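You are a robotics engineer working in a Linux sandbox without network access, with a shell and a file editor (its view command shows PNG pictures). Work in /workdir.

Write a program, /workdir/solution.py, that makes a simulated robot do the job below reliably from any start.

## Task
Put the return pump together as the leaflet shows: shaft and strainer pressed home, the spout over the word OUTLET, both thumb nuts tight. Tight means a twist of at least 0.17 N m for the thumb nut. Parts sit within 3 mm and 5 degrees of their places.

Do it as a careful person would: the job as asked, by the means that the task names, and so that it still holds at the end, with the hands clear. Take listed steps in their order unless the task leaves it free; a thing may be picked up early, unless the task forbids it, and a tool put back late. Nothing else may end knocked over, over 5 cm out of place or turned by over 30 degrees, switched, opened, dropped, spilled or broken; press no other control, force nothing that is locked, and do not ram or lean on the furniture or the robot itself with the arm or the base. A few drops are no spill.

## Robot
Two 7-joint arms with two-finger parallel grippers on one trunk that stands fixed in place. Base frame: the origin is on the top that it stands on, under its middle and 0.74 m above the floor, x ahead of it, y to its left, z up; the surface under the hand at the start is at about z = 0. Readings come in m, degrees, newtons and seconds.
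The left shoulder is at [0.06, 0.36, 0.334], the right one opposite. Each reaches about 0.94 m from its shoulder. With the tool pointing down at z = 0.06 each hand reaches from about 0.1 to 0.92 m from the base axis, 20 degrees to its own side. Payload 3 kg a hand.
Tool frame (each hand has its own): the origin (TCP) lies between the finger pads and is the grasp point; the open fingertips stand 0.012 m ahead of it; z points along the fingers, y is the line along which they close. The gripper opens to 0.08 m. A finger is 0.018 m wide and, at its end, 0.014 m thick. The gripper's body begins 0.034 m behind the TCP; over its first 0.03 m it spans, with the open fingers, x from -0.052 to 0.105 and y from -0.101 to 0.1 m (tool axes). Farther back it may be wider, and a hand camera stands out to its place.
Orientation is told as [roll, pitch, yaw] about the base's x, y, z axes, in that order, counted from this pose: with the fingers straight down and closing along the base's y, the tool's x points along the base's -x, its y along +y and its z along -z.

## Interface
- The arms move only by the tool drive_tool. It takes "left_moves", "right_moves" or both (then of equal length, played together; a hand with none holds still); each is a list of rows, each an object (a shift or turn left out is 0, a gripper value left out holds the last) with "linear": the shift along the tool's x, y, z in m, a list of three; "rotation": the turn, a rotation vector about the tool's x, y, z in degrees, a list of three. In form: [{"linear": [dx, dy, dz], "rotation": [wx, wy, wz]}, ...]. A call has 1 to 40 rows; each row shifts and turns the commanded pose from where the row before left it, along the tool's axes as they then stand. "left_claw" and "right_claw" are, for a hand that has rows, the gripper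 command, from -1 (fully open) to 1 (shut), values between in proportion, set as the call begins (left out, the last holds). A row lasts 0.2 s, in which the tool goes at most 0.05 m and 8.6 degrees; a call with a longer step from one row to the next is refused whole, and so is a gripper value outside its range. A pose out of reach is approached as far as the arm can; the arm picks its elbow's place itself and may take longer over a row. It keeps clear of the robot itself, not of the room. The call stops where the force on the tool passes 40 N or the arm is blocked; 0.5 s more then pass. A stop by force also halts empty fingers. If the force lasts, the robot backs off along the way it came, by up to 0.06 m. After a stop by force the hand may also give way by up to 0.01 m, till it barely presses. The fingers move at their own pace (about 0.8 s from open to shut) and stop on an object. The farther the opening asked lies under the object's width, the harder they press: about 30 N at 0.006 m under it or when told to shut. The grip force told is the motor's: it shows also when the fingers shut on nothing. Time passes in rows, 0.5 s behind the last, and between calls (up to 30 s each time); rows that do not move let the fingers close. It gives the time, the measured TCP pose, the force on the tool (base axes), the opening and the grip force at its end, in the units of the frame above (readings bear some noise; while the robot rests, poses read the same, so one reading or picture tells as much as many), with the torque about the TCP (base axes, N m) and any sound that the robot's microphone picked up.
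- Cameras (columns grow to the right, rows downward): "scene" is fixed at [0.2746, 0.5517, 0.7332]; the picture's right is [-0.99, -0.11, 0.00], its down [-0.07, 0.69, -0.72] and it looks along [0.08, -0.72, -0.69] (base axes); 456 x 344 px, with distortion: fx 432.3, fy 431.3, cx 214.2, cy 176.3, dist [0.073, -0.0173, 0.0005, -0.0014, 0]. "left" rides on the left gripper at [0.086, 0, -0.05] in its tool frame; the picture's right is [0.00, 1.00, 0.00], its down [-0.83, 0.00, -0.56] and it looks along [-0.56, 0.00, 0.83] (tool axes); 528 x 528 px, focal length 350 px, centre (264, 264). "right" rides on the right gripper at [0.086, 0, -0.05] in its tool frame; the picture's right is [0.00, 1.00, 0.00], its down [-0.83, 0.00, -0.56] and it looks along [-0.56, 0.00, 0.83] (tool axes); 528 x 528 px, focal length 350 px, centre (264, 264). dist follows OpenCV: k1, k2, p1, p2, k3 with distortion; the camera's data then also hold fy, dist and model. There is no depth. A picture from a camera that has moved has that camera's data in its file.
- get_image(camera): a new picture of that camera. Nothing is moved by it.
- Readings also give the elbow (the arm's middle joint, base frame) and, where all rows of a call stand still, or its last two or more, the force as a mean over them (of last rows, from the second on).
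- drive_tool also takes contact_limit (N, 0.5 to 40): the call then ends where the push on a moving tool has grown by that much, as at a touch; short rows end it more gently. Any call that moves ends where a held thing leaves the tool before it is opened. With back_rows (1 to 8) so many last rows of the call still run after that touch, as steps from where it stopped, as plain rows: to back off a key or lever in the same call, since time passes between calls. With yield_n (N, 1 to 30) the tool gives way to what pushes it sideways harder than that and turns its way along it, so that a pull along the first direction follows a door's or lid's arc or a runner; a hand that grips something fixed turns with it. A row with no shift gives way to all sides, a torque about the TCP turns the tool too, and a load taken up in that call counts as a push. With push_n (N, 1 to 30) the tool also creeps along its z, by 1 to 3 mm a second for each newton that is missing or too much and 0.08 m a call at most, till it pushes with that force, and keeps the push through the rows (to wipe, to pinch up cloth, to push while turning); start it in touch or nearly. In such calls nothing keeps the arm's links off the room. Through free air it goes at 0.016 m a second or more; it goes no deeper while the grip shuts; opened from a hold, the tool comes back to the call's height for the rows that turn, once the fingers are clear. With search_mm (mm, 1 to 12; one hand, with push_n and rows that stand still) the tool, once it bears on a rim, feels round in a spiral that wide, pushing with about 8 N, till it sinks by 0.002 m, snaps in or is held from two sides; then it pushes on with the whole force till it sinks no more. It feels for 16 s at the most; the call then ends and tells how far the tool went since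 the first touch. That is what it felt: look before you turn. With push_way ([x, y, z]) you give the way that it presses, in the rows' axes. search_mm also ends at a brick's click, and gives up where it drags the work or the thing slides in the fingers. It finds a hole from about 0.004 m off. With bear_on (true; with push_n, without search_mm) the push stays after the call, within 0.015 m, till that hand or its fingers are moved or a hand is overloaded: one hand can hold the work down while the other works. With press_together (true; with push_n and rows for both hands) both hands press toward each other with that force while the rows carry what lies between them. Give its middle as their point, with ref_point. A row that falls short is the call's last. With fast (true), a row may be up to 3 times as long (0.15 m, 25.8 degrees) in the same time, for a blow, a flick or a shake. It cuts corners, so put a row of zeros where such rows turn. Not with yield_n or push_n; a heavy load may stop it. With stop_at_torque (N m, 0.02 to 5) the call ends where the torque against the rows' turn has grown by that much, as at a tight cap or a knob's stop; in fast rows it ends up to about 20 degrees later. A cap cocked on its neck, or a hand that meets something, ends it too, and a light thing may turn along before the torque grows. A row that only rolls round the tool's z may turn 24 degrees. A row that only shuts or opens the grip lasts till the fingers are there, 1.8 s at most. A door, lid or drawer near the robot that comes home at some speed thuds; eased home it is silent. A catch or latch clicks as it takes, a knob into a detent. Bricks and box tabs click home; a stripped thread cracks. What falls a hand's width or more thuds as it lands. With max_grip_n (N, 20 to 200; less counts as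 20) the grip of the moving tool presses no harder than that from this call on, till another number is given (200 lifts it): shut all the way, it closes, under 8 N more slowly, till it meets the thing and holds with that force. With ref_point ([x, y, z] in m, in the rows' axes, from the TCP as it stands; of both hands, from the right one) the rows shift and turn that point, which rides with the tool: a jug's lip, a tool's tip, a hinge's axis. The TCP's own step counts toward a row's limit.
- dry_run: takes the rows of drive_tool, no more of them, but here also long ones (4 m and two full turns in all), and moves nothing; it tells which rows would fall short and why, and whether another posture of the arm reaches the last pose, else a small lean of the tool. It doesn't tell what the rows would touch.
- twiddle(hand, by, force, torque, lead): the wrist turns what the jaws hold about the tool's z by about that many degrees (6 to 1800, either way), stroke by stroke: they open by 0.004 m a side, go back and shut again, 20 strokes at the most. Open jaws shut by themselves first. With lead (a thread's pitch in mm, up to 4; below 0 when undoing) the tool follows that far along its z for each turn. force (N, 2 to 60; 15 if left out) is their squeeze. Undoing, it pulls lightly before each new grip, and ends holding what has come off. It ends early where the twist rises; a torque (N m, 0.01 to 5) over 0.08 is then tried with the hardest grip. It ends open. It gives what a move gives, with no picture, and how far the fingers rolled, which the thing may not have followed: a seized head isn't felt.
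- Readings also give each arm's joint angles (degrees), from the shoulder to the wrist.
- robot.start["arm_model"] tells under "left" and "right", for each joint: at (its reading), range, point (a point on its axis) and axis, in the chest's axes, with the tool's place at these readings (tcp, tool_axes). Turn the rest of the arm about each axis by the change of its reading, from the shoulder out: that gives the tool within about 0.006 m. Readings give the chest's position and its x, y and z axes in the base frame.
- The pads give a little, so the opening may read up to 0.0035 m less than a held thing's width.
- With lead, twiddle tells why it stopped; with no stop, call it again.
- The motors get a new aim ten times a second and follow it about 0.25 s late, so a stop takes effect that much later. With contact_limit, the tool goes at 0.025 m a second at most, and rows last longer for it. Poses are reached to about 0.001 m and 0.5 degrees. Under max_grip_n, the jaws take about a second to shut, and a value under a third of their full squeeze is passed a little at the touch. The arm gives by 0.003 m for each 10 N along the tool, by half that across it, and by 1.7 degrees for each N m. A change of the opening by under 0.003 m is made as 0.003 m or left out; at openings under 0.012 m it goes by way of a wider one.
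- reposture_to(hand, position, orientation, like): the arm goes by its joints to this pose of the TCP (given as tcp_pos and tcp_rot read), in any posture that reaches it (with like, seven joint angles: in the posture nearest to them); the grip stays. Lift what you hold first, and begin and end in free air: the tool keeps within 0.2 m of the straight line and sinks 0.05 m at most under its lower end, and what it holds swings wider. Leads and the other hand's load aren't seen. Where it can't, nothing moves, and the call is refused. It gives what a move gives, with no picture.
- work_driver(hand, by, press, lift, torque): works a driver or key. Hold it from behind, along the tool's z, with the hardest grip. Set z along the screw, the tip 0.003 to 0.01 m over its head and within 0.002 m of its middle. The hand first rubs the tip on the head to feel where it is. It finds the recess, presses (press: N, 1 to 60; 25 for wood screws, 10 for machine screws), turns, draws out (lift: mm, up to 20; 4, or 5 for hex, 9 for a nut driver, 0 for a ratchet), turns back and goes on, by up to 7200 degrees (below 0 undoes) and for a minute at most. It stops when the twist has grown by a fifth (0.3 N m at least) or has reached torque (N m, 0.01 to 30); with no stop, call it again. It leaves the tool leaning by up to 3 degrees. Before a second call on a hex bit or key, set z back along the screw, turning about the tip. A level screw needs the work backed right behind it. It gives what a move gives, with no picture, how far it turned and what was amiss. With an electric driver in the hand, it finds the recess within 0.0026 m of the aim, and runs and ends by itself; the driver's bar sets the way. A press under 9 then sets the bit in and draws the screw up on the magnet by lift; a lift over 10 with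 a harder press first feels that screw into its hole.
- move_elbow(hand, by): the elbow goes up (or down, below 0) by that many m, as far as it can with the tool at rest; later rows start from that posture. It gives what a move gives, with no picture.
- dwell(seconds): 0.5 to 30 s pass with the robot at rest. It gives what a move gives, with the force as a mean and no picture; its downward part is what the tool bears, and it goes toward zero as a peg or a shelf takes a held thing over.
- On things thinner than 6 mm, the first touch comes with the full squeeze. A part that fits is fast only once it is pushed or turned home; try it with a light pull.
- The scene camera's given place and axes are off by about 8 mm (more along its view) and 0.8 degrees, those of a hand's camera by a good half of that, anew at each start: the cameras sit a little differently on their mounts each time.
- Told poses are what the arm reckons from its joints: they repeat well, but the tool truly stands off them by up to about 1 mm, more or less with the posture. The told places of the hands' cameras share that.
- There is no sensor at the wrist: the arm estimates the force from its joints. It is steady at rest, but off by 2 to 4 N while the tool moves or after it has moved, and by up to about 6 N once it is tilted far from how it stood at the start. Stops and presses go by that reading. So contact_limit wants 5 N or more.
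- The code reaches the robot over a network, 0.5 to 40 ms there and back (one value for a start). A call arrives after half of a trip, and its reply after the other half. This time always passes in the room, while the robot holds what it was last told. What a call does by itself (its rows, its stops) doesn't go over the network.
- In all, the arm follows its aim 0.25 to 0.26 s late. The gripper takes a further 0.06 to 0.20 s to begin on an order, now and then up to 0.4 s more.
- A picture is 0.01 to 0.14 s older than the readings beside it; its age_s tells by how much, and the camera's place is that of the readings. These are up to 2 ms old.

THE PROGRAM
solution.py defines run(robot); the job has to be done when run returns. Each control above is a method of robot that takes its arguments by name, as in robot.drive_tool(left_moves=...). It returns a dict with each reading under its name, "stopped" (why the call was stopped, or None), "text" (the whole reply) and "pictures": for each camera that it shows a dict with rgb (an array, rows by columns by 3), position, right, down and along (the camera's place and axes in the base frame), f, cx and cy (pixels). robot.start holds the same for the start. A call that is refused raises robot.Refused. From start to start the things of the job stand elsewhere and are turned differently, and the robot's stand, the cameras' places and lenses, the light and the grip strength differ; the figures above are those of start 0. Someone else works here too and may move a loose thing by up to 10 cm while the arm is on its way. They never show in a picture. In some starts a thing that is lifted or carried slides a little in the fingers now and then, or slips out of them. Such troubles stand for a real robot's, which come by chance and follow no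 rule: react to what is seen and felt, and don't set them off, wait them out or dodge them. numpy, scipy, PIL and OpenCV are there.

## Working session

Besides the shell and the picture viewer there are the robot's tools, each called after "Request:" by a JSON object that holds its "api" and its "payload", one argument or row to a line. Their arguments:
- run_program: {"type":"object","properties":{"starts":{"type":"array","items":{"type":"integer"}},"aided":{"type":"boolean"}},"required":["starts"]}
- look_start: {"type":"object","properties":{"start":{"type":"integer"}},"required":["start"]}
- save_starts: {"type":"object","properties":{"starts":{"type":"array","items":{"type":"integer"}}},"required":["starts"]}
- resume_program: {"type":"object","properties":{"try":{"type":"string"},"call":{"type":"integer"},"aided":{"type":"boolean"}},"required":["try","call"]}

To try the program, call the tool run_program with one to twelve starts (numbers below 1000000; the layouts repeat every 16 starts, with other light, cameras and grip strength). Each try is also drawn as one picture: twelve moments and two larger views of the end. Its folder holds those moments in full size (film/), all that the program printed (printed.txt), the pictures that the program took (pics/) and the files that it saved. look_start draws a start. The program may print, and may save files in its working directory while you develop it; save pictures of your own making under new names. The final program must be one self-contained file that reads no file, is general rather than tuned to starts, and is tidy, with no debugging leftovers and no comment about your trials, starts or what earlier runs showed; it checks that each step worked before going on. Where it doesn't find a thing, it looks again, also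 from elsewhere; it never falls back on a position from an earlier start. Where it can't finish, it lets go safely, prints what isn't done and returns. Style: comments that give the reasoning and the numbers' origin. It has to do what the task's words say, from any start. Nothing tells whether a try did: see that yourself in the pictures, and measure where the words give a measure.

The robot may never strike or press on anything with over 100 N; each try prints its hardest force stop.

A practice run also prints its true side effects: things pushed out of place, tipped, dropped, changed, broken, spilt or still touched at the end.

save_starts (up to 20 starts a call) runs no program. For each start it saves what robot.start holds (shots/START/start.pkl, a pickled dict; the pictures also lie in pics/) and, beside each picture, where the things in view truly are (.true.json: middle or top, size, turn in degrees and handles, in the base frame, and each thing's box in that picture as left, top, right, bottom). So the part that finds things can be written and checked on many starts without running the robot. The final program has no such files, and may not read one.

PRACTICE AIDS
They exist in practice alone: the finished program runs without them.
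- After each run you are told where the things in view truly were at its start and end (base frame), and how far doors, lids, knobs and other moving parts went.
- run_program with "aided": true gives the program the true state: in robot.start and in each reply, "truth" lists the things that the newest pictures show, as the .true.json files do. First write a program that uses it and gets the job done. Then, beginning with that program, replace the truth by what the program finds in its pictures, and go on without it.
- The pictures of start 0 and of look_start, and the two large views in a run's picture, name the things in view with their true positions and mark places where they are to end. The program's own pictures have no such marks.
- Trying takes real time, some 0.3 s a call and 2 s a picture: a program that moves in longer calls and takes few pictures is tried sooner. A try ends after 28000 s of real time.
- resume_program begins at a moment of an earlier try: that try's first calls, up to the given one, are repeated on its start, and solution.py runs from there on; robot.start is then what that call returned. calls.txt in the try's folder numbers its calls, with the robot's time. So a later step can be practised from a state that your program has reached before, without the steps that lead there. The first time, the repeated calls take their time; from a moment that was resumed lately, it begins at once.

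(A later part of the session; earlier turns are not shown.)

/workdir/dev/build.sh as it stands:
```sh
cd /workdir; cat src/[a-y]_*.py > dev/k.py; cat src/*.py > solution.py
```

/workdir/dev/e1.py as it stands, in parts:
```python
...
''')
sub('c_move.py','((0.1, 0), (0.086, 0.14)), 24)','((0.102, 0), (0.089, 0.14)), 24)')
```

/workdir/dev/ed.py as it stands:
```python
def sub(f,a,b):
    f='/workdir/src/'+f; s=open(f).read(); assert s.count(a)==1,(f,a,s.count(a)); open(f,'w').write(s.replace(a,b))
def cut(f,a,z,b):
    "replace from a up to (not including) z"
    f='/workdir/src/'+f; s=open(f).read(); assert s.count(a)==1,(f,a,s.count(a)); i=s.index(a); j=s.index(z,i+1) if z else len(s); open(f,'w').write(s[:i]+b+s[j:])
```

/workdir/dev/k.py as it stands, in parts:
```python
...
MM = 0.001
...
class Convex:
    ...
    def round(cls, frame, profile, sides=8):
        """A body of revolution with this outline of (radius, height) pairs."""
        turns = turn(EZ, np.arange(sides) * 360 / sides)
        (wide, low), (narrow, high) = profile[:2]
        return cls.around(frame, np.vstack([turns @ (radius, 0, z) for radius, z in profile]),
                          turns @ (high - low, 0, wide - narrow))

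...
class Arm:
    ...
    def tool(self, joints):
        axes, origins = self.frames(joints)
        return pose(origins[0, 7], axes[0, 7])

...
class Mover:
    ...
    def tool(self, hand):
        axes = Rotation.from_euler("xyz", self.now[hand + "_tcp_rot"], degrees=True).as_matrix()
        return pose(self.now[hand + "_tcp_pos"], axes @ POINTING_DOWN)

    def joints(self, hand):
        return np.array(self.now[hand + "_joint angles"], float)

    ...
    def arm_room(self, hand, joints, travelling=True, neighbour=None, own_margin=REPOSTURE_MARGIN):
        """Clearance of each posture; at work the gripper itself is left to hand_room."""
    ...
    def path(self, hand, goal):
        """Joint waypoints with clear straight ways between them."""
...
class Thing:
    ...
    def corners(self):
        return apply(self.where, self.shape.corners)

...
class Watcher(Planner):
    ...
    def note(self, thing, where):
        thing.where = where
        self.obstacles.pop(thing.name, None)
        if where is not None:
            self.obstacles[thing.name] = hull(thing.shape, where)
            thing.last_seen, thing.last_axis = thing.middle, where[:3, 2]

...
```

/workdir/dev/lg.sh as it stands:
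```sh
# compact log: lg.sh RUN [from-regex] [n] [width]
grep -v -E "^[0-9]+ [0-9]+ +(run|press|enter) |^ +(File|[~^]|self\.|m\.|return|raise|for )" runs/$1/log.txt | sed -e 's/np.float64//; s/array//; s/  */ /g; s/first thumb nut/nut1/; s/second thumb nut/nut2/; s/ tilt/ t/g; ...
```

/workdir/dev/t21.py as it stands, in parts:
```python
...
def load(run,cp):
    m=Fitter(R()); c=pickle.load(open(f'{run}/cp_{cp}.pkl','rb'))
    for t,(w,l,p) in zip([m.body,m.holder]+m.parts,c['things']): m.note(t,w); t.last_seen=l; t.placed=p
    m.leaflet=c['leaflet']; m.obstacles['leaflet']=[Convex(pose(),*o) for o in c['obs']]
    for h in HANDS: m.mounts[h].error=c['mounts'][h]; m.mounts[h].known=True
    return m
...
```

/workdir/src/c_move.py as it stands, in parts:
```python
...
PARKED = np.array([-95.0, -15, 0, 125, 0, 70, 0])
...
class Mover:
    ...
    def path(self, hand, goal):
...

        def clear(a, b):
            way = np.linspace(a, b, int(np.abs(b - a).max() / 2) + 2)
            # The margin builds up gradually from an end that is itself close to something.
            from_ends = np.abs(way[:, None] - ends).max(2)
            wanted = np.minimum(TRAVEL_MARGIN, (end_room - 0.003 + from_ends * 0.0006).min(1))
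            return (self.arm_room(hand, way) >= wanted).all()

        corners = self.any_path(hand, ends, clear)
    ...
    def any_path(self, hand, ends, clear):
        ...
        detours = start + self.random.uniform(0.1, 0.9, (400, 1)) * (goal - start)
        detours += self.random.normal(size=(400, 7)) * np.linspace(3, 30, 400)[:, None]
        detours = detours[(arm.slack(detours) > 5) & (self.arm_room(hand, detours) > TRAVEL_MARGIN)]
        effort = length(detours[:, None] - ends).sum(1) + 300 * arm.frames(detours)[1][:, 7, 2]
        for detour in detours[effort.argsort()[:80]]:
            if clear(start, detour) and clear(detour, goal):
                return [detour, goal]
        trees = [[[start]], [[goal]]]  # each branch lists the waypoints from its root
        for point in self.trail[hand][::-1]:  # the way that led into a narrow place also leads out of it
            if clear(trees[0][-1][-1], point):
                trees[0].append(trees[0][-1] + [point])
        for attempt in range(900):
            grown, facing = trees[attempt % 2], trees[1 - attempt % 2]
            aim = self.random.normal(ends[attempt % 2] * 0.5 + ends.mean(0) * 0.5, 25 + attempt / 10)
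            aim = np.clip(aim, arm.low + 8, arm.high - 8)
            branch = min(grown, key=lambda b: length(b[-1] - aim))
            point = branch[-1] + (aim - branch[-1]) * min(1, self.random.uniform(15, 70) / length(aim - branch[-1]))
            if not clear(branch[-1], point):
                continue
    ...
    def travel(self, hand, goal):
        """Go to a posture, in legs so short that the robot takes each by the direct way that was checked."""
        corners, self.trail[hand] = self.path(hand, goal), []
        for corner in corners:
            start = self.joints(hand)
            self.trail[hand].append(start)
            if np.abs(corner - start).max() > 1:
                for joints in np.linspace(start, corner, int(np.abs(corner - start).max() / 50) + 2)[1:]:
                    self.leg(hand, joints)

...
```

Request:
{"api": "run_program", "payload": {
  "starts": [301,304,313,315,319,321,322,323,324,325,326,327],
  "aided": true
}}

```text
start 301: the program ran to its end; ended at 1390 s after 903 calls; force stops 0; side effects: none; picture: runs/080_start301/film.png
truly, at the start (base frame, m): impeller middle [0.258, 0.355, 0.033], turned 124.0 degrees; orange seal ring middle [0.184, 0.492, 0.021], turned -129.0 degrees; blue pump cover middle [0.251, -0.29, 0.021], turned -99.0 degrees; ceramic shaft middle [0.242, 0.565, 0.051], turned -129.0 degrees; thumb nut middle [0.415, 0.064, 0.013], turned 104.0 degrees; intake strainer middle [0.375, -0.112, 0.018], turned 34.0 degrees; leaflet middle [0.591, 0.268, 0.133], turned -97.0 degrees
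truly, at the end (base frame, m): orange seal ring middle [0.29, 0.18, 0.086], turned -147.0 degrees; blue pump cover middle [0.274, 0.18, 0.109], turned -90.0 degrees; thumb nut middle [0.29, 0.134, 0.111], turned -135.0 degrees; thumb nut middle [0.29, 0.226, 0.111], turned 28.0 degrees; intake strainer middle [0.29, 0.18, 0.138], turned -31.0 degrees; leaflet middle [0.591, 0.268, 0.133], turned -97.0 degrees; pump parts holder middle [0.204, 0.519, 0.014], turned -128.0 degrees
done

start 304: the program ran to its end; ended at 1495 s after 1003 calls; force stops 0; side effects: none; picture: runs/080_start304/film.png
truly, at the start (base frame, m): impeller middle [0.296, 0.044, 0.033], turned -42.0 degrees; orange seal ring middle [0.145, 0.077, 0.021], turned -74.0 degrees; blue pump cover middle [0.142, -0.193, 0.021], turned 61.0 degrees; ceramic shaft middle [0.119, 0.166, 0.051], turned -74.0 degrees; thumb nut middle [0.285, -0.353, 0.013], turned 62.0 degrees; thumb nut middle [0.237, -0.427, 0.013], turned 158.0 degrees; intake strainer middle [0.447, -0.345, 0.018], turned 138.0 degrees; leaflet middle [0.577, -0.037, 0.133], turned -106.0 degrees
truly, at the end (base frame, m): impeller middle [0.29, -0.121, 0.074], turned -95.0 degrees; blue pump cover middle [0.273, -0.119, 0.109], turned -91.0 degrees; ceramic shaft middle [0.29, -0.12, 0.071], turned 11.0 degrees; thumb nut middle [0.29, -0.074, 0.111], turned 68.0 degrees; thumb nut middle [0.29, -0.166, 0.111], turned -121.0 degrees; intake strainer middle [0.29, -0.119, 0.138], turned 45.0 degrees; leaflet middle [0.577, -0.037, 0.133], turned -106.0 degrees; pump parts holder middle [0.135, 0.11, 0.014], turned -74.0 degrees
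done

start 313: the program ran to its end; ended at 1259 s after 845 calls; force stops 0; side effects: none; picture: runs/080_start313/film.png
truly, at the start (base frame, m): impeller middle [0.118, -0.134, 0.033], turned 91.0 degrees; orange seal ring middle [0.166, 0.077, 0.021], turned -77.0 degrees; blue pump cover middle [0.288, -0.634, 0.021], turned -84.0 degrees; ceramic shaft middle [0.144, 0.168, 0.051], turned -77.0 degrees; thumb nut middle [0.423, -0.126, 0.013], turned -90.0 degrees; thumb nut middle [0.24, -0.372, 0.013], turned -4.0 degrees; intake strainer middle [0.372, -0.494, 0.018], turned 12.0 degrees; leaflet middle [0.653, -0.169, 0.133], turned -100.0 degrees
truly, at the end (base frame, m): impeller middle [0.29, -0.22, 0.074], turned 114.0 degrees; orange seal ring middle [0.289, -0.219, 0.086], turned -61.0 degrees; blue pump cover middle [0.275, -0.22, 0.109], turned -90.0 degrees; ceramic shaft middle [0.29, -0.22, 0.071], turned -40.0 degrees; thumb nut middle [0.29, -0.174, 0.111], turned 59.0 degrees; thumb nut middle [0.29, -0.266, 0.111], turned 56.0 degrees; intake strainer middle [0.291, -0.22, 0.138], turned -30.0 degrees; leaflet middle [0.653, -0.169, 0.133], turned -100.0 degrees; pump parts holder middle [0.157, 0.111, 0.014], turned -77.0 degrees
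done

start 315: the program ran to its end; ended at 1565 s after 1027 calls; force stops 0; side effects: none; picture: runs/080_start315/film.png
truly, at the start (base frame, m): impeller middle [0.468, -0.223, 0.033], turned -6.0 degrees; orange seal ring middle [0.246, 0.218, 0.021], turned -79.0 degrees; blue pump cover middle [0.063, -0.153, 0.021], turned 85.0 degrees; ceramic shaft middle [0.228, 0.309, 0.051], turned -79.0 degrees; thumb nut middle [0.206, -0.078, 0.013], turned -158.0 degrees; thumb nut middle [0.265, -0.286, 0.013], turned -90.0 degrees; intake strainer middle [0.23, -0.519, 0.018], turned 178.0 degrees; leaflet middle [0.642, -0.2, 0.133], turned -94.0 degrees
truly, at the end (base frame, m): impeller middle [0.29, -0.12, 0.074], turned 54.0 degrees; orange seal ring middle [0.29, -0.12, 0.086], turned 1.0 degrees; blue pump cover middle [0.275, -0.12, 0.109], turned -90.0 degrees; ceramic shaft middle [0.29, -0.12, 0.071], turned -40.0 degrees; thumb nut middle [0.29, -0.074, 0.111], turned 52.0 degrees; thumb nut middle [0.29, -0.166, 0.111], turned -143.0 degrees; intake strainer middle [0.291, -0.12, 0.138], turned -38.0 degrees; leaflet middle [0.643, -0.2, 0.133], turned -94.0 degrees; pump parts holder middle [0.239, 0.252, 0.014], turned -79.0 degrees
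done

start 319: the program ran to its end; ended at 1289 s after 867 calls; force stops 0; side effects: none; picture: runs/080_start319/film.png
truly, at the start (base frame, m): impeller middle [0.108, 0.229, 0.033], turned 89.0 degrees; orange seal ring middle [0.33, 0.409, 0.021], turned -111.0 degrees; blue pump cover middle [0.408, 0.198, 0.021], turned -141.0 degrees; ceramic shaft middle [0.363, 0.496, 0.051], turned -111.0 degrees; thumb nut middle [0.25, -0.091, 0.013], turned 24.0 degrees; thumb nut middle [0.142, 0.134, 0.013], turned 65.0 degrees; intake strainer middle [0.371, -0.389, 0.018], turned 16.0 degrees; leaflet middle [0.65, 0.101, 0.133], turned -101.0 degrees; pump parts holder middle [0.342, 0.442, 0.014], turned -111.0 degrees
truly, at the end (base frame, m): orange seal ring middle [0.29, 0.081, 0.086], turned -151.0 degrees; blue pump cover middle [0.275, 0.081, 0.109], turned -90.0 degrees; thumb nut middle [0.29, 0.034, 0.111], turned -123.0 degrees; thumb nut middle [0.29, 0.126, 0.111], turned 86.0 degrees; intake strainer middle [0.291, 0.08, 0.138], turned -29.0 degrees; leaflet middle [0.65, 0.101, 0.133], turned -101.0 degrees; pump parts holder middle [0.342, 0.442, 0.014], turned -111.0 degrees
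impeller: it does not show on its seat
done

start 321: the program ran to its end; ended at 1364 s after 932 calls; force stops 0; side effects: none; picture: runs/080_start321/film.png
truly, at the start (base frame, m): impeller middle [0.459, 0.158, 0.033], turned 159.0 degrees; orange seal ring middle [0.12, 0.164, 0.021], turned -106.0 degrees; blue pump cover middle [0.392, -0.161, 0.021], turned 116.0 degrees; thumb nut middle [0.248, -0.341, 0.013], turned 43.0 degrees; thumb nut middle [0.398, -0.494, 0.013], turned -46.0 degrees; intake strainer middle [0.224, -0.225, 0.018], turned 157.0 degrees; leaflet middle [0.578, -0.157, 0.133], turned -91.0 degrees
truly, at the end (base frame, m): blue pump cover middle [0.274, -0.019, 0.109], turned -90.0 degrees; thumb nut middle [0.29, 0.026, 0.111], turned 54.0 degrees; intake strainer middle [0.29, -0.019, 0.138], turned -159.0 degrees; leaflet middle [0.578, -0.157, 0.133], turned -91.0 degrees; pump parts holder middle [0.13, 0.198, 0.014], turned -106.0 degrees
impeller: it does not show on its seat
done

start 322: the program ran to its end; ended at 1210 s after 822 calls; force stops 0; side effects: none; picture: runs/080_start322/film.png
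truly, at the start (base frame, m): impeller middle [0.207, 0.318, 0.033], turned 159.0 degrees; orange seal ring middle [0.353, 0.368, 0.021], turned -109.0 degrees; ceramic shaft middle [0.384, 0.456, 0.051], turned -109.0 degrees; thumb nut middle [0.084, -0.039, 0.013], turned 64.0 degrees; intake strainer middle [0.373, -0.022, 0.018], turned 35.0 degrees; leaflet middle [0.62, 0.069, 0.133], turned -95.0 degrees
truly, at the end (base frame, m): orange seal ring middle [0.291, 0.18, 0.086], turned -149.0 degrees; blue pump cover middle [0.273, 0.181, 0.109], turned -90.0 degrees; thumb nut middle [0.29, 0.134, 0.111], turned -139.0 degrees; thumb nut middle [0.29, 0.226, 0.111], turned 37.0 degrees; intake strainer middle [0.29, 0.18, 0.138], turned -30.0 degrees; pump parts holder middle [0.365, 0.401, 0.014], turned -109.0 degrees; leaflet middle [0.62, 0.069, 0.133], turned -95.0 degrees
done

start 323: the program ran to its end; ended at 1298 s after 866 calls; force stops 0; side effects: none; picture: runs/080_start323/film.png
truly, at the start (base frame, m): impeller middle [0.294, 0.348, 0.033], turned -131.0 degrees; orange seal ring middle [0.153, 0.472, 0.021], turned -116.0 degrees; thumb nut middle [0.27, -0.142, 0.013], turned 19.0 degrees
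truly, at the end (base frame, m): blue pump cover middle [0.275, 0.18, 0.109], turned -90.0 degrees; thumb nut middle [0.29, 0.134, 0.111], turned -138.0 degrees; thumb nut middle [0.29, 0.226, 0.111], turned 65.0 degrees; intake strainer middle [0.291, 0.18, 0.138], turned -30.0 degrees; leaflet middle [0.512, 0.311, 0.133], turned -85.0 degrees; pump parts holder middle [0.167, 0.505, 0.014], turned -117.0 degrees
done

start 324: the program ran to its end; ended at 1426 s after 939 calls; force stops 0; side effects: none; picture: runs/080_start324/film.png
truly, at the start (base frame, m): impeller middle [0.221, 0.069, 0.033], turned -158.0 degrees; orange seal ring middle [0.128, 0.135, 0.021], turned -83.0 degrees; blue pump cover middle [0.144, -0.094, 0.021], turned 12.0 degrees; thumb nut middle [0.203, -0.211, 0.013], turned 101.0 degrees; thumb nut middle [0.216, -0.279, 0.013], turned 35.0 degrees; intake strainer middle [0.35, -0.423, 0.018], turned 14.0 degrees; leaflet middle [0.65, -0.04, 0.133], turned -82.0 degrees
truly, at the end (base frame, m): impeller middle [0.29, -0.12, 0.075], turned 112.0 degrees; blue pump cover middle [0.275, -0.12, 0.109], turned -90.0 degrees; ceramic shaft middle [0.29, -0.12, 0.071], turned -41.0 degrees; thumb nut middle [0.29, -0.074, 0.111], turned 49.0 degrees; thumb nut middle [0.29, -0.166, 0.111], turned -135.0 degrees; intake strainer middle [0.291, -0.12, 0.138], turned -30.0 degrees; leaflet middle [0.65, -0.04, 0.133], turned -82.0 degrees; pump parts holder middle [0.124, 0.17, 0.014], turned -83.0 degrees
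shaft: no clear way for the left arm
done

start 325: the program ran to its end; ended at 1204 s after 817 calls; force stops 0; side effects: none; picture: runs/080_start325/film.png
truly, at the start (base frame, m): impeller middle [0.353, 0.256, 0.033], turned 103.0 degrees; orange seal ring middle [0.215, 0.32, 0.021], turned -85.0 degrees; blue pump cover middle [0.437, -0.024, 0.021], turned -79.0 degrees; ceramic shaft middle [0.207, 0.413, 0.051], turned -85.0 degrees; thumb nut middle [0.168, 0.04, 0.013], turned 136.0 degrees; thumb nut middle [0.36, -0.229, 0.013], turned 160.0 degrees; intake strainer middle [0.281, -0.266, 0.018], turned 120.0 degrees; leaflet middle [0.62, -0.053, 0.133], turned -93.0 degrees
truly, at the end (base frame, m): blue pump cover middle [0.275, 0.03, 0.109], turned -90.0 degrees; thumb nut middle [0.29, 0.076, 0.111], turned 83.0 degrees; thumb nut middle [0.29, -0.016, 0.111], turned -125.0 degrees; intake strainer middle [0.291, 0.03, 0.138], turned 30.0 degrees; leaflet middle [0.62, -0.053, 0.133], turned -93.0 degrees; pump parts holder middle [0.213, 0.355, 0.014], turned -85.0 degrees
done

start 326: the program ran to its end; ended at 1687 s after 1119 calls; force stops 0; side effects: none; picture: runs/080_start326/film.png
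truly, at the start (base frame, m): impeller middle [0.341, 0.344, 0.033], turned 67.0 degrees; orange seal ring middle [0.109, 0.509, 0.021], turned -74.0 degrees; blue pump cover middle [0.215, -0.058, 0.021], turned 116.0 degrees; ceramic shaft middle [0.084, 0.599, 0.051], turned -74.0 degrees; thumb nut middle [0.368, 0.276, 0.013], turned 126.0 degrees; thumb nut middle [0.339, 0.104, 0.013], turned -36.0 degrees; intake strainer middle [0.109, -0.053, 0.018], turned 175.0 degrees; leaflet middle [0.552, 0.276, 0.133], turned -92.0 degrees; pump parts holder middle [0.099, 0.543, 0.014], turned -74.0 degrees
truly, at the end (base frame, m): blue pump cover middle [0.224, 0.23, 0.109], turned -90.0 degrees; thumb nut middle [0.24, 0.184, 0.111], turned -110.0 degrees; thumb nut middle [0.24, 0.276, 0.111], turned 87.0 degrees; intake strainer middle [0.24, 0.23, 0.138], turned -42.0 degrees; leaflet middle [0.552, 0.276, 0.133], turned -92.0 degrees; pump parts holder middle [0.099, 0.543, 0.014], turned -74.0 degrees
done

start 327: the program ran to its end; ended at 1585 s after 1072 calls; force stops 0; side effects: none; picture: runs/080_start327/film.png
truly, at the start (base frame, m): impeller middle [0.28, 0.238, 0.033], turned 44.0 degrees; orange seal ring middle [0.373, 0.315, 0.021], turned -104.0 degrees; blue pump cover middle [0.19, -0.033, 0.021], turned -95.0 degrees; ceramic shaft middle [0.396, 0.405, 0.051], turned -104.0 degrees; thumb nut middle [0.25, -0.134, 0.013], turned 48.0 degrees; thumb nut middle [0.162, 0.083, 0.013], turned 65.0 degrees; intake strainer middle [0.28, -0.051, 0.018], turned -111.0 degrees; leaflet middle [0.518, 0.004, 0.133], turned -73.0 degrees; pump parts holder middle [0.382, 0.349, 0.014], turned -104.0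 degrees
truly, at the end (base frame, m): blue pump cover middle [0.274, 0.08, 0.109], turned -90.0 degrees; thumb nut middle [0.29, 0.126, 0.111], turned 34.0 degrees; thumb nut middle [0.29, 0.034, 0.111], turned 63.0 degrees; intake strainer middle [0.29, 0.08, 0.138], turned -71.0 degrees; leaflet middle [0.518, 0.004, 0.133], turned -73.0 degrees
seal ring: the right hand did not arrive: stopped in row 5 (right hand): the held thing left the tool; the commanded pose is now the measured one
cover: the left hand did not arrive: stopped in row 6 (left hand): the held thing left the tool; the commanded pose is now the measured one
second thumb nut: the left hand did not arrive: stopped in row 6 (left hand): the held thing left the tool; the commanded pose is now the measured one
strainer: no clear way for the right arm
done
```

```bash
cd /workdir; grep -H "CHECKPOINT 6" runs/080*/log.txt | cut -c6-; grep "TIGHTEN" runs/080_start321/log.txt | tail -1; grep -H "no clear way\|REFUSED" runs/080*/log.txt runs/079*/log.txt runs/077*/log.txt | grep -v TROUBLE | sed 's/  */ /g' | cut -c6-260
```

```text
080_start301/log.txt:899 1386 CHECKPOINT 6 cpu 140 MB 302
080_start304/log.txt:999 1492 CHECKPOINT 6 cpu 160 MB 317
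080_start313/log.txt:841 1256 CHECKPOINT 6 cpu 134 MB 315
080_start315/log.txt:1023 1561 CHECKPOINT 6 cpu 184 MB 309
080_start319/log.txt:863 1285 CHECKPOINT 6 cpu 127 MB 310
080_start321/log.txt:928 1360 CHECKPOINT 6 cpu 135 MB 317
080_start322/log.txt:818 1207 CHECKPOINT 6 cpu 114 MB 308
080_start323/log.txt:862 1295 CHECKPOINT 6 cpu 112 MB 313
080_start324/log.txt:935 1423 CHECKPOINT 6 cpu 171 MB 317
080_start325/log.txt:813 1201 CHECKPOINT 6 cpu 108 MB 314
080_start326/log.txt:1115 1682 CHECKPOINT 6 cpu 149 MB 275
080_start327/log.txt:1067 1581 CHECKPOINT 6 cpu 190 MB 305
842 1244 TIGHTEN second thumb nut [(0.109, 0, -90.0), (0.111, 0, -172.0), (0.111, 0, 54.0)]
080_start301/log.txt:239 401 TRAVELFAIL right no clear way for the right arm goal [131. -15. -50. 145. -53. 40. 91.] L [ 42. 7.1 -5.2 143.5 -5.5 74. -4.9] R [-91.8 -15. -3. 125. -0.8 70. 0.7]
080_start315/log.txt:118 198 TRAVELFAIL left no clear way for the left arm goal [ -14. -27. 85. 145. -135. -5. -185.] L [-147.9 -15.1 -1.9 125.2 -0.5 69.9 0.1] R [ 49.7 -8.7 -12. 151.3 18.1 62.5 -153.8]
080_start321/log.txt:539 835 TRAVELFAIL right no clear way for the right arm goal [ 14. 45. 49. 87. -23. 103. -161.] L [ 56.7 41.1 15.9 92.7 -24.8 107.4 -188.9] R [-147.9 -15.2 -1.8 125.1 -0.5 70.2 0.6]
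080_start321/log.txt:539 835 TRAVELFAIL right no clear way for the right arm goal [ 18. 37. 33. 90. -8. 98. -161.] L [ 56.7 41.1 15.9 92.7 -24.8 107.4 -188.9] R [-147.9 -15.2 -1.8 125.1 -0.5 70.2 0.6]
080_start321/log.txt:539 835 TRAVELFAIL right no clear way for the right arm goal [ 35. -7. -18. 133. 19. 71. -137.] L [ 56.7 41.1 15.9 92.7 -24.8 107.4 -188.9] R [-147.9 -15.2 -1.8 125.1 -0.5 70.2 0.6]
080_start321/log.txt:539 835 TRAVELFAIL right no clear way for the right arm goal [ 12. 28. 40. 92. -10. 91. -161.] L [ 56.7 41.1 15.9 92.7 -24.8 107.4 -188.9] R [-147.9 -15.2 -1.8 125.1 -0.5 70.2 0.6]
080_start324/log.txt:124 209 TRAVELFAIL left no clear way for the left arm goal [-95. -15. 0. 125. 0. 70. 0.] L [ -13.6 -27.6 84.9 145.1 -136.2 -4.6 -183.6] R [ 52. -8.6 -14.6 151.3 18. 62.5 -154. ]
080_start327/log.txt:1024 1503 TRAVELFAIL right no clear way for the right arm goal [-95. -15. 0. 125. 0. 70. 0.] L [ 36.5 19.9 7.2 122. 10.4 96.9 -169.7] R [ 74. -12.5 2.9 149.7 -38.8 38.7 96.6]
080_start327/log.txt:1038 1528 TRAVELFAIL right no clear way for the right arm goal [ 75. -12. 2. 149. -39. 39. 97.] L [ 36.2 20. 7.6 122. 10. 96.9 -169.8] R [-91.7 -14.9 -2.9 124.9 -0.9 70.2 0.8]
080_start327/log.txt:1045 1548 REFUSED reposture_to reposture_to was refused: it found no way there; nothing moved
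079_start312/log.txt:518 816 TRAVELFAIL right no clear way for the right arm goal [ 34. -7. -18. 133. 19. 71. -137.] L [ 60.7 40.3 11.1 93.2 -22.6 106.4 -10.9] R [-147.9 -15.2 -2. 125.3 -0.6 69.8 0.4]
079_start312/log.txt:518 816 TRAVELFAIL right no clear way for the right arm goal [ 10. 10. -0. 124. 28. 80. -149.] L [ 60.7 40.3 11.1 93.2 -22.6 106.4 -10.9] R [-147.9 -15.2 -2. 125.3 -0.6 69.8 0.4]
079_start312/log.txt:518 816 TRAVELFAIL right no clear way for the right arm goal [ 43. 5. -19. 118. 18. 78. -149.] L [ 60.7 40.3 11.1 93.2 -22.6 106.4 -10.9] R [-147.9 -15.2 -2. 125.3 -0.6 69.8 0.4]
079_start312/log.txt:558 880 TRAVELFAIL right no clear way for the right arm goal [ 31. -6. -15. 132. 20. 71. -137.] L [ 60.4 40.2 11.1 93.6 -23.3 106.4 -10.8] R [-147.8 -15.2 -2. 125.3 -0.6 69.8 0.4]
079_start312/log.txt:558 880 TRAVELFAIL right no clear way for the right arm goal [ 13. 10. -4. 123. 28. 80. -149.] L [ 60.4 40.2 11.1 93.6 -23.3 106.4 -10.8] R [-147.8 -15.2 -2. 125.3 -0.6 69.8 0.4]
079_start312/log.txt:558 880 TRAVELFAIL right no clear way for the right arm goal [ 45. 6. -22. 117. 18. 79. -149.] L [ 60.4 40.2 11.1 93.6 -23.3 106.4 -10.8] R [-147.8 -15.2 -2. 125.3 -0.6 69.8 0.4]
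079_start316/log.txt:469 745 REFUSED reposture_to reposture_to was refused: it found no way there; nothing moved
079_start320/log.txt:114 166 TRAVELFAIL left no clear way for the left arm goal [ 86. -15. -6. 155. -44. 33. 91.] L [-91.9 -15. -2.6 125. -0.9 70. 0.9] R [ 43.5 -5.1 -0.6 146.8 6.9 67.9 8.5]
077_start201/log.txt:176 301 REFUSED reposture_to reposture_to was refused: it found no way there; nothing moved
077_start201/log.txt:177 302 REFUSED reposture_to reposture_to was refused: it found no way there; nothing moved
077_start201/log.txt:177 302 REFUSED reposture_to reposture_to was refused: it found no way there; nothing moved
077_start201/log.txt:178 303 REFUSED reposture_to reposture_to was refused: it found no way there; nothing moved
077_start203/log.txt:114 187 TRAVELFAIL left no clear way for the left arm goal [ -14. -27. 85. 145. -135. -4. -185.] L [-148.5 -14.9 -1.4 124.8 -0.4 70.3 0.1] R [ 51.1 -8.8 -13.6 151.5 17.9 62.4 -153.7]
077_start218/log.txt:460 713 TRAVELFAIL right no clear way for the right arm goal [ 28. 25. 19. 107. 1. 89. -167.] L [ 73.3 39.5 -4.1 93.9 -16.2 103.9 -16.7] R [-148.5 -15.2 -1.5 125.2 -0.4 69.9 0.2]
077_start218/log.txt:460 713 TRAVELFAIL right no clear way for the right arm goal [ 38. 10. -0. 116. 10. 78. -161.] L [ 73.3 39.5 -4.1 93.9 -16.2 103.9 -16.7] R [-148.5 -15.2 -1.5 125.2 -0.4 69.9 0.2]
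077_start218/log.txt:460 713 TRAVELFAIL right no clear way for the right arm goal [ 14. 45. 49. 87. -22. 103. -161.] L [ 73.3 39.5 -4.1 93.9 -16.2 103.9 -16.7] R [-148.5 -15.2 -1.5 125.2 -0.4 69.9 0.2]
077_start218/log.txt:460 713 TRAVELFAIL right no clear way for the right arm goal [ 33. -7. -17. 133. 19. 71. -137.] L [ 73.3 39.5 -4.1 93.9 -16.2 103.9 -16.7] R [-148.5 -15.2 -1.5 125.2 -0.4 69.9 0.2]
077_start218/log.txt:460 713 TRAVELFAIL right no clear way for the right arm goal [ 32. 26. 24. 90. -8. 92. -173.] L [ 73.3 39.5 -4.1 93.9 -16.2 103.9 -16.7] R [-148.5 -15.2 -1.5 125.2 -0.4 69.9 0.2]
077_start218/log.txt:460 713 TRAVELFAIL right no clear way for the right arm goal [ 29. 23. 18. 93. -2. 90. -167.] L [ 73.3 39.5 -4.1 93.9 -16.2 103.9 -16.7] R [-148.5 -15.2 -1.5 125.2 -0.4 69.9 0.2]
```

```bash
cd /workdir/dev; cat > t84.py <<'E'
# how hard are the ways that were not found?
from t21 import *
CASES=[('080_start324','look',0),('080_start327','t2',0),('080_start327','t2',1),('080_start301','1',0),('079_start320','look',0),('080_start321','4d',2)]
def case(run,cp,k):
    E=[e for e in pickle.load(open(f'../runs/{run}/events.pkl','rb')) if e[2]=='travelfail']
    log=[l for l in open(f'../runs/{run}/log.txt') if 'TRAVELFAIL' in l]
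    E=[e for e,l in zip(E,log) if 'no clear' in l]; _,_,_,hand,goal,L,Rr,load_=E[k]
    m=load('../runs/'+run,cp); m.now.update({'left_joint angles':L,'right_joint angles':Rr}); m.load=load_
    if any(len(v) for v in load_.values()): m.note(next(p for p in m.parts if not p.placed),None)
    return m,hand,goal
if __name__=='__main__':
  for c in CASES[int(sys.argv[1])::2]:
    m,hand,goal=case(*c); out=[]
    for s in range(6):
        m.random=np.random.default_rng(s); t=time.time()
        try: r=len(m.path(hand,goal))
        except Trouble: r=None
        out.append(f'{r}/{time.time()-t:.0f}s')
    print(c,'ends room',m.arm_room(hand,np.array([m.joints(hand),goal])).round(3),'tcp',m.arms[hand].tool(m.joints(hand))[:3,3].round(2),m.arms[hand].tool(goal)[:3,3].round(2),*out,flush=True)
E
(python3 t84.py 0 > a0.txt 2>&1 & python3 t84.py 1 > a1.txt 2>&1; wait); cat a0.txt a1.txt; sh lg.sh 080_start324 2>/dev/null | head -0; cd ..; sh dev/lg.sh 080_start327 "CHECKPOINT t2" 60 170; sh dev/lg.sh 080_start324 "CHECKPOINT look" 32 170
```

```text
('080_start324', 'look', 0) ends room [0.023 0.135] tcp [ 0.2  -0.04  0.18] [0.02 0.83 0.4 ] None/6s None/6s None/6s None/6s 4/3s None/6s
('080_start327', 't2', 1) ends room [0.134 0.024] tcp [ 0.02 -0.83  0.4 ] [0.2  0.07 0.24] 3/5s 4/3s None/6s 5/4s None/6s 3/5s
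('079_start320', 'look', 0) ends room [0.134 0.022] tcp [0.02 0.83 0.4 ] [ 0.16 -0.06  0.23] None/6s None/6s None/6s None/6s None/6s None/6s
('080_start327', 't2', 0) ends room [0.024 0.135] tcp [0.2  0.07 0.24] [ 0.02 -0.83  0.4 ] 3/5s 4/5s None/5s 2/3s 3/4s 3/4s
('080_start301', '1', 0) ends room [0.135 0.025] tcp [ 0.02 -0.83  0.4 ] [0.16 0.11 0.26] 4/4s 4/6s None/7s None/7s 4/5s 2/6s
('080_start321', '4d', 2) ends room [0.051 0.05 ] tcp [-0.35 -0.6   0.4 ] [ 0.46 -0.18  0.28] None/5s None/5s None/5s None/5s None/5s None/5s
954 1396 CHECKPOINT t2 cpu 158 MB 305
954 1396 PLAN strainer [279. -49.9 17.9] ((4.9), 'left', 'tilt', 115, 'camera up', 'w', 40, '', 'relay', ([ 311.7, -120. , 17.8]))
964 1421 refit strainer 0.97 est [279.6 -50.2 18. ] t 90.9 | err [ 0.4 -0.8 0. ] t 90 z [-0.005, 0.042] shot 90
968 1424 refit strainer 0.95 est [279.8 -50.1 18.2] t 90.9 | err [ 0.2 -0.9 -0.2] t 90 z [-0.005, 0.042] shot 91
970 1430 shut left 0.0366 [293.5 -56.9 18.5]
973 1433 TAKE gap 0.0365
973 1433 CARRY from [293.6 -56.5 112.6] floor 50.0
975 1435 via [301. -81.5 88.5] dq 1.0
977 1436 via [ 304.8 -120.7 70.5] dq 4.0
981 1444 ! left [ 305.2 -121.3 18.4] F ('inst', [1.2, 1.8, 4.4]) T 0.15 gap 0.0364 stopped in row 28 (left hand): the force on the tool changed by as much as was asked; t
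986 1448 refit strainer 0.96 est [ 287.9 -113.7 17.9] t 90.0 | err [ 0.1 -0.3 0.1] t 90 z [-0.007, 0.043] shot 92
986 1448 PLAN strainer [ 287.9 -113.7 17.9] ((2.9), 'left', 'tilt', 60, 'camera down', 'w', 36, '', '', ([289.5, 80.8, 116.3]))
992 1456 refit strainer 0.97 est [ 287.6 -113.9 17.9] t 90.0 | err [ 0.4 -0.1 0.1] t 90 z [-0.007, 0.043] shot 93
996 1459 refit strainer 0.95 est [ 287.9 -114. 18.1] t 90.0 | err [ 0.1 0. -0.1] t 90 z [-0.007, 0.043] shot 94
998 1465 shut left 0.035 [ 277.7 -112.6 17.9]
1001 1469 TAKE gap 0.0343
1001 1469 CARRY from [ 277.5 -112.3 112.1] floor 50.0
1003 1472 via [339.7 -35.6 161. ] dq 8.0
1006 1476 via [298.3 34.6 216.6] dq 4.0
1008 1477 via [294.4 64.4 197.9] dq 7.0
1010 1478 via [289.3 80.9 189.6] dq 10.0
1014 1481 inhand 1 0.82 est [283.4 84.3 162.8] t 1.1 | err [ 0.6 -0.3 0.2] t 1 z [0.141, 0.185] moved(tool) [-2.4 -0.3 6.1] [ 0.2 0.9 -0.3] pump [ 1. -1.1 -0.5] shot 95
1017 1494 LEG right 2 from [-41. -47. 17. 115. -31. 88. 6.] to [ 2. -63. 27. 110. -45. 97. 9.] got [ 29. -51. 25. 108. -62. 115. 20.] other [ 36. 20. 7. 122. 10. 97. -170
1024 1503 TRAVELFAIL right no clear way for the right arm goal [-95. -15. 0. 125. 0. 70. 0.] L [ 36.5 19.9 7.2 122. 10.4 96.9 -169.7] R [ 74. -12.5 2.9 149.7 -38.8 38.7 9
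1024 1503 TROUBLE strainer no clear way for the right arm ['mount', 'take_aim', 'side_view', 'make_way', 'travel', 'travel', 'path', 'any_path']
1027 1517 LEG right 2 from [ 76. -61. -13. 166. -15. 40. 73.] to [ 42. -76. -27. 119. 5. 25. 101.] got [ 27. -69. -26. 117. 35. 30. 80.] other [ 37. 20. 7. 122. 10. 97. -
1030 1523 CARRY from [289.2 80.7 174.1] floor 50.0
1032 1525 via [289.5 81.3 181.4] dq 5.0
1034 1526 via [289.3 81.2 189.9] dq 11.0
1038 1528 inhand 1 0.83 est [283.5 84.4 162.2] t 0.6 | err [ 0.5 -0.4 0.8] t 1 z [0.14, 0.185] moved(tool) [-2.4 0.1 6.1] [-0.1 0.5 0.2] pump [ 1.2 -1. -0.5] shot 97
1038 1528 TRAVELFAIL right no clear way for the right arm goal [ 75. -12. 2. 149. -39. 39. 97.] L [ 36.2 20. 7.6 122. 10. 96.9 -169.8] R [-91.7 -14.9 -2.9 124.9 -0.9 70.2
1045 1548 REFUSED reposture_to reposture_to was refused: it found no way there; nothing moved
1051 1559 inhand 2 0.84 est [283.6 84.3 162.1] t 0.1 | err [ 0.4 -0.3 0.9] t 1 z [0.14, 0.185] moved(tool) [-2.3 -0. 6.3] [-0.1 -0.2 0.2] pump [ 1.2 -1. -0.5] shot 98
1055 1567 ENTER True aside [0. 0.] F [ 0.4 -0.5 2.2] level 123.3 off [ 0. -0.]
1062 1577 ! press left [296.1 76.5 149. ] F [-2.05, 0.6, 18.58] T 0.08 gap 0.0342 snap 
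1062 1577 PRESS True level 116.0
1067 1581 onpump strainer 1 0.84 [0.6 0.7 0.2] est [290.2 80.2 138.2] t 0.1 | err [-0.2 -0.2 -0.2] t 0 z [0.116, 0.16] shot 99
1067 1581 CHECKPOINT 6 cpu 190 MB 305
1071 1585 END [] cpu 190
92 131 CHECKPOINT look cpu 52 MB 317
92 131 PLAN shaft [118.6 227. 50.7] ((1.8), 'right', 'tilt', 30, 'camera down', 'w', 6, '', '', ([ 290.8, -120. , 29.8]))
95 166 LEG right 2 from [ 39. -10. 16. 150. 37. 45. -10.] to [ 64. 2. 4. 140. 47. 38. -57.] got [ 47. 2. 21. 140. 46. 38. -56.] other [-110. -15. -3. 125. -1. 70. 1.]
98 169 refit shaft 0.84 est [117.7 227.1 50.7] t 0.0 | err [-0.7 -0.1 0.3] t 0 z [0.01, 0.092] shot 18
102 172 refit shaft 0.89 est [117.7 227.4 50.7] t 0.0 | err [-0.7 -0.4 0.3] t 0 z [0.01, 0.092] shot 19
104 177 shut right 0.005 [118.5 227.4 90.7]
107 181 TAKE gap 0.005
107 181 CARRY from [118.3 226.6 172.7] floor 77.1
109 185 via [249.7 76.5 198.4] dq 3.0
112 189 via [ 290.4 -119.3 211. ] dq 1.0
116 192 inhand 1 0.74 est [ 290.6 -119.6 143.6] t 0.4 | err [-1.6 -0.4 0.4] t 0 z [0.103, 0.185] moved(tool) [ 0.3 0.4 -0.5] [-0. 0.4 0. ] pump [0.2 0.1 0.3] shot 20
124 209 TRAVELFAIL left no clear way for the left arm goal [-95. -15. 0. 125. 0. 70. 0.] L [ -13.6 -27.6 84.9 145.1 -136.2 -4.6 -183.6] R [ 52. -8.6 -14.6 151.3 18. 62.5 
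124 209 TROUBLE shaft no clear way for the left arm ['mount', 'take_aim', 'side_view', 'make_way', 'travel', 'travel', 'path', 'any_path']
130 229 CARRY from [ 290.3 -119.3 183.2] floor 77.1
132 230 via [ 290.4 -119.9 196.6] dq 0.0
134 232 via [ 290.8 -119.5 210.8] dq 1.0
138 234 inhand 1 0.73 est [ 290.6 -119.9 143.5] t 0.2 | err [-1.6 -0.1 0.5] t 0 z [0.103, 0.185] moved(tool) [-0.1 0.5 -0.4] [-0. 0.2 0. ] pump [0.1 0. 0.3] shot 22
152 263 inhand 2 0.77 est [ 290.2 -119.9 143.6] t 0.2 | err [-1.2 -0.1 0.4] t 0 z [0.103, 0.185] moved(tool) [-0.5 0.6 -0.1] [-0. 0.1 0. ] pump [0.1 0. 0.3] shot 23
156 276 ENTER True aside [0. 0.] F [-0.2 -0.3 -1.4] level 37.2 off [0.4 0.1]
164 288 ! press right [ 292. -119.7 110.1] F [-5.08, -1.28, 12.55] T 0.21 gap 0.005 snap 
164 288 PRESS True level 29.0
169 292 onpump shaft 1 0.92 [ 0. 0. -0.4] est [ 290.9 -120. 70.4] t 0.1 | err [-0.9 -0. 0.6] t 0 z [0.03, 0.112] shot 24
169 292 CHECKPOINT 0 cpu 76 MB 317
169 292 PLAN impeller [221.7 69.3 32.6] ((1.7), 'left', 'tilt', 15, 'camera up', 'w', 38, '', '', ([ 290.8, -120. , 41.9]))
179 315 refit impeller 0.91 est [221.5 68.9 32.6] t 0.0 | err [-0.5 0.1 0.4] t 0 z [0.0, 0.066] shot 25
183 318 refit impeller 0.86 est [221.4 69.1 32.7] t 0.0 | err [-0.4 -0.1 0.3] t 0 z [0.0, 0.066] shot 26
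185 324 shut left 0.0373 [221.5 69.4 63.7]
188 327 TAKE gap 0.0373
188 327 CARRY from [221. 69.8 117.7] floor 53.8
190 330 via [248.8 -32.6 194.3] dq 1.0
192 332 via [ 290.9 -119.4 203.4] dq 0.0
196 334 inhand 1 0.75 est [ 290.6 -119.9 156.6] t 0.5 | err [-0.6 -0.1 0.4] t 0 z [0.124, 0.19] moved(tool) [-0.5 0.1 -0.7] [-0.1 0.3 -0. ] pump [0.1 0. 0.1] shot 27
```

```bash
cd /workdir/dev; python3 - <<'E'
from ed import *
sub('c_move.py','''        def clear(a, b):
''','''        def clear(a, b, grace=0.0):
''')
sub('c_move.py','''            return (self.arm_room(hand, way) >= wanted).all()
''','''            return (self.arm_room(hand, way) >= wanted - grace).all()
''')
sub('c_move.py','''        for point in self.trail[hand][::-1]:  # the way that led into a narrow place also leads out of it
            if clear(trees[0][-1][-1], point):
''','''        # The way that led into a narrow place also leads out of it, though the arm stands a degree or two beside it.
        for point in self.trail[hand][::-1]:
            if clear(trees[0][-1][-1], point, grace=6 * MM):
''')
sub('c_move.py','''        corners, self.trail[hand] = self.path(hand, goal), []
        for corner in corners:
            start = self.joints(hand)
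            self.trail[hand].append(start)
''','''        corners = self.path(hand, goal)
        self.trail[hand] = [self.joints(hand)] + corners[:-1]
        for corner in corners:
            start = self.joints(hand)
''')
E
sh build.sh; cd /workdir/dev; cat > t85.py <<'E'
from t84 import *
for c in CASES[:4][int(sys.argv[1])::2]:
    m,hand,goal=case(*c); key=hand+'_joint angles'; a,b=m.joints(hand),np.array(goal)
    park,deep=(a,b) if a[0]<-75 else (b,a); out=[]
    for s in range(14):
        m.random=np.random.default_rng(s); m.now[key]=park; m.trail[hand]=()
        try: cs=m.path(hand,deep)
        except Trouble: continue
        m.trail[hand]=[park]+cs[:-1]
        for r in range(2):
            m.now[key]=deep+m.random.normal(0,0.8,7); t=time.time()
            try: n=len(m.path(hand,PARKED))
            except Trouble: n=None
            out.append(f'{n}/{time.time()-t:.0f}s')
    print(c,*out,flush=True)
E
(python3 t85.py 0 > a0.txt 2>&1 & python3 t85.py 1 > a1.txt 2>&1; wait); cat a0.txt a1.txt
```

```text
('080_start324', 'look', 0) 4/1s 4/1s 3/1s 3/1s 4/1s 4/1s 3/1s 3/1s
('080_start327', 't2', 1) 3/1s 3/1s 3/1s 4/1s 5/1s 4/1s 3/1s 3/1s 3/1s 3/1s 3/1s 3/1s 4/1s 3/1s 3/1s 3/1s 3/1s 4/1s
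('080_start327', 't2', 0) 3/1s 3/1s 3/1s 4/1s 4/1s 5/1s 3/1s 3/1s 3/1s 3/1s 3/1s 3/1s 3/1s 3/1s 3/1s 4/1s
('080_start301', '1', 0) 4/1s 4/1s 4/1s 4/1s 4/1s 4/1s 2/1s 2/1s 3/1s 3/1s 3/1s 3/1s 4/1s 4/1s 3/1s 3/1s 3/1s 3/1s
```

```bash
cd /workdir; sh dev/build.sh; awk 'length>120' solution.py | wc -l; python3 -c "import solution"; grep -c "open(\|pickle\|truth" solution.py; cp solution.py keep/clean6.py; rm -rf keep/src_081; cp -r src keep/src_081
```

```text
0
0
```

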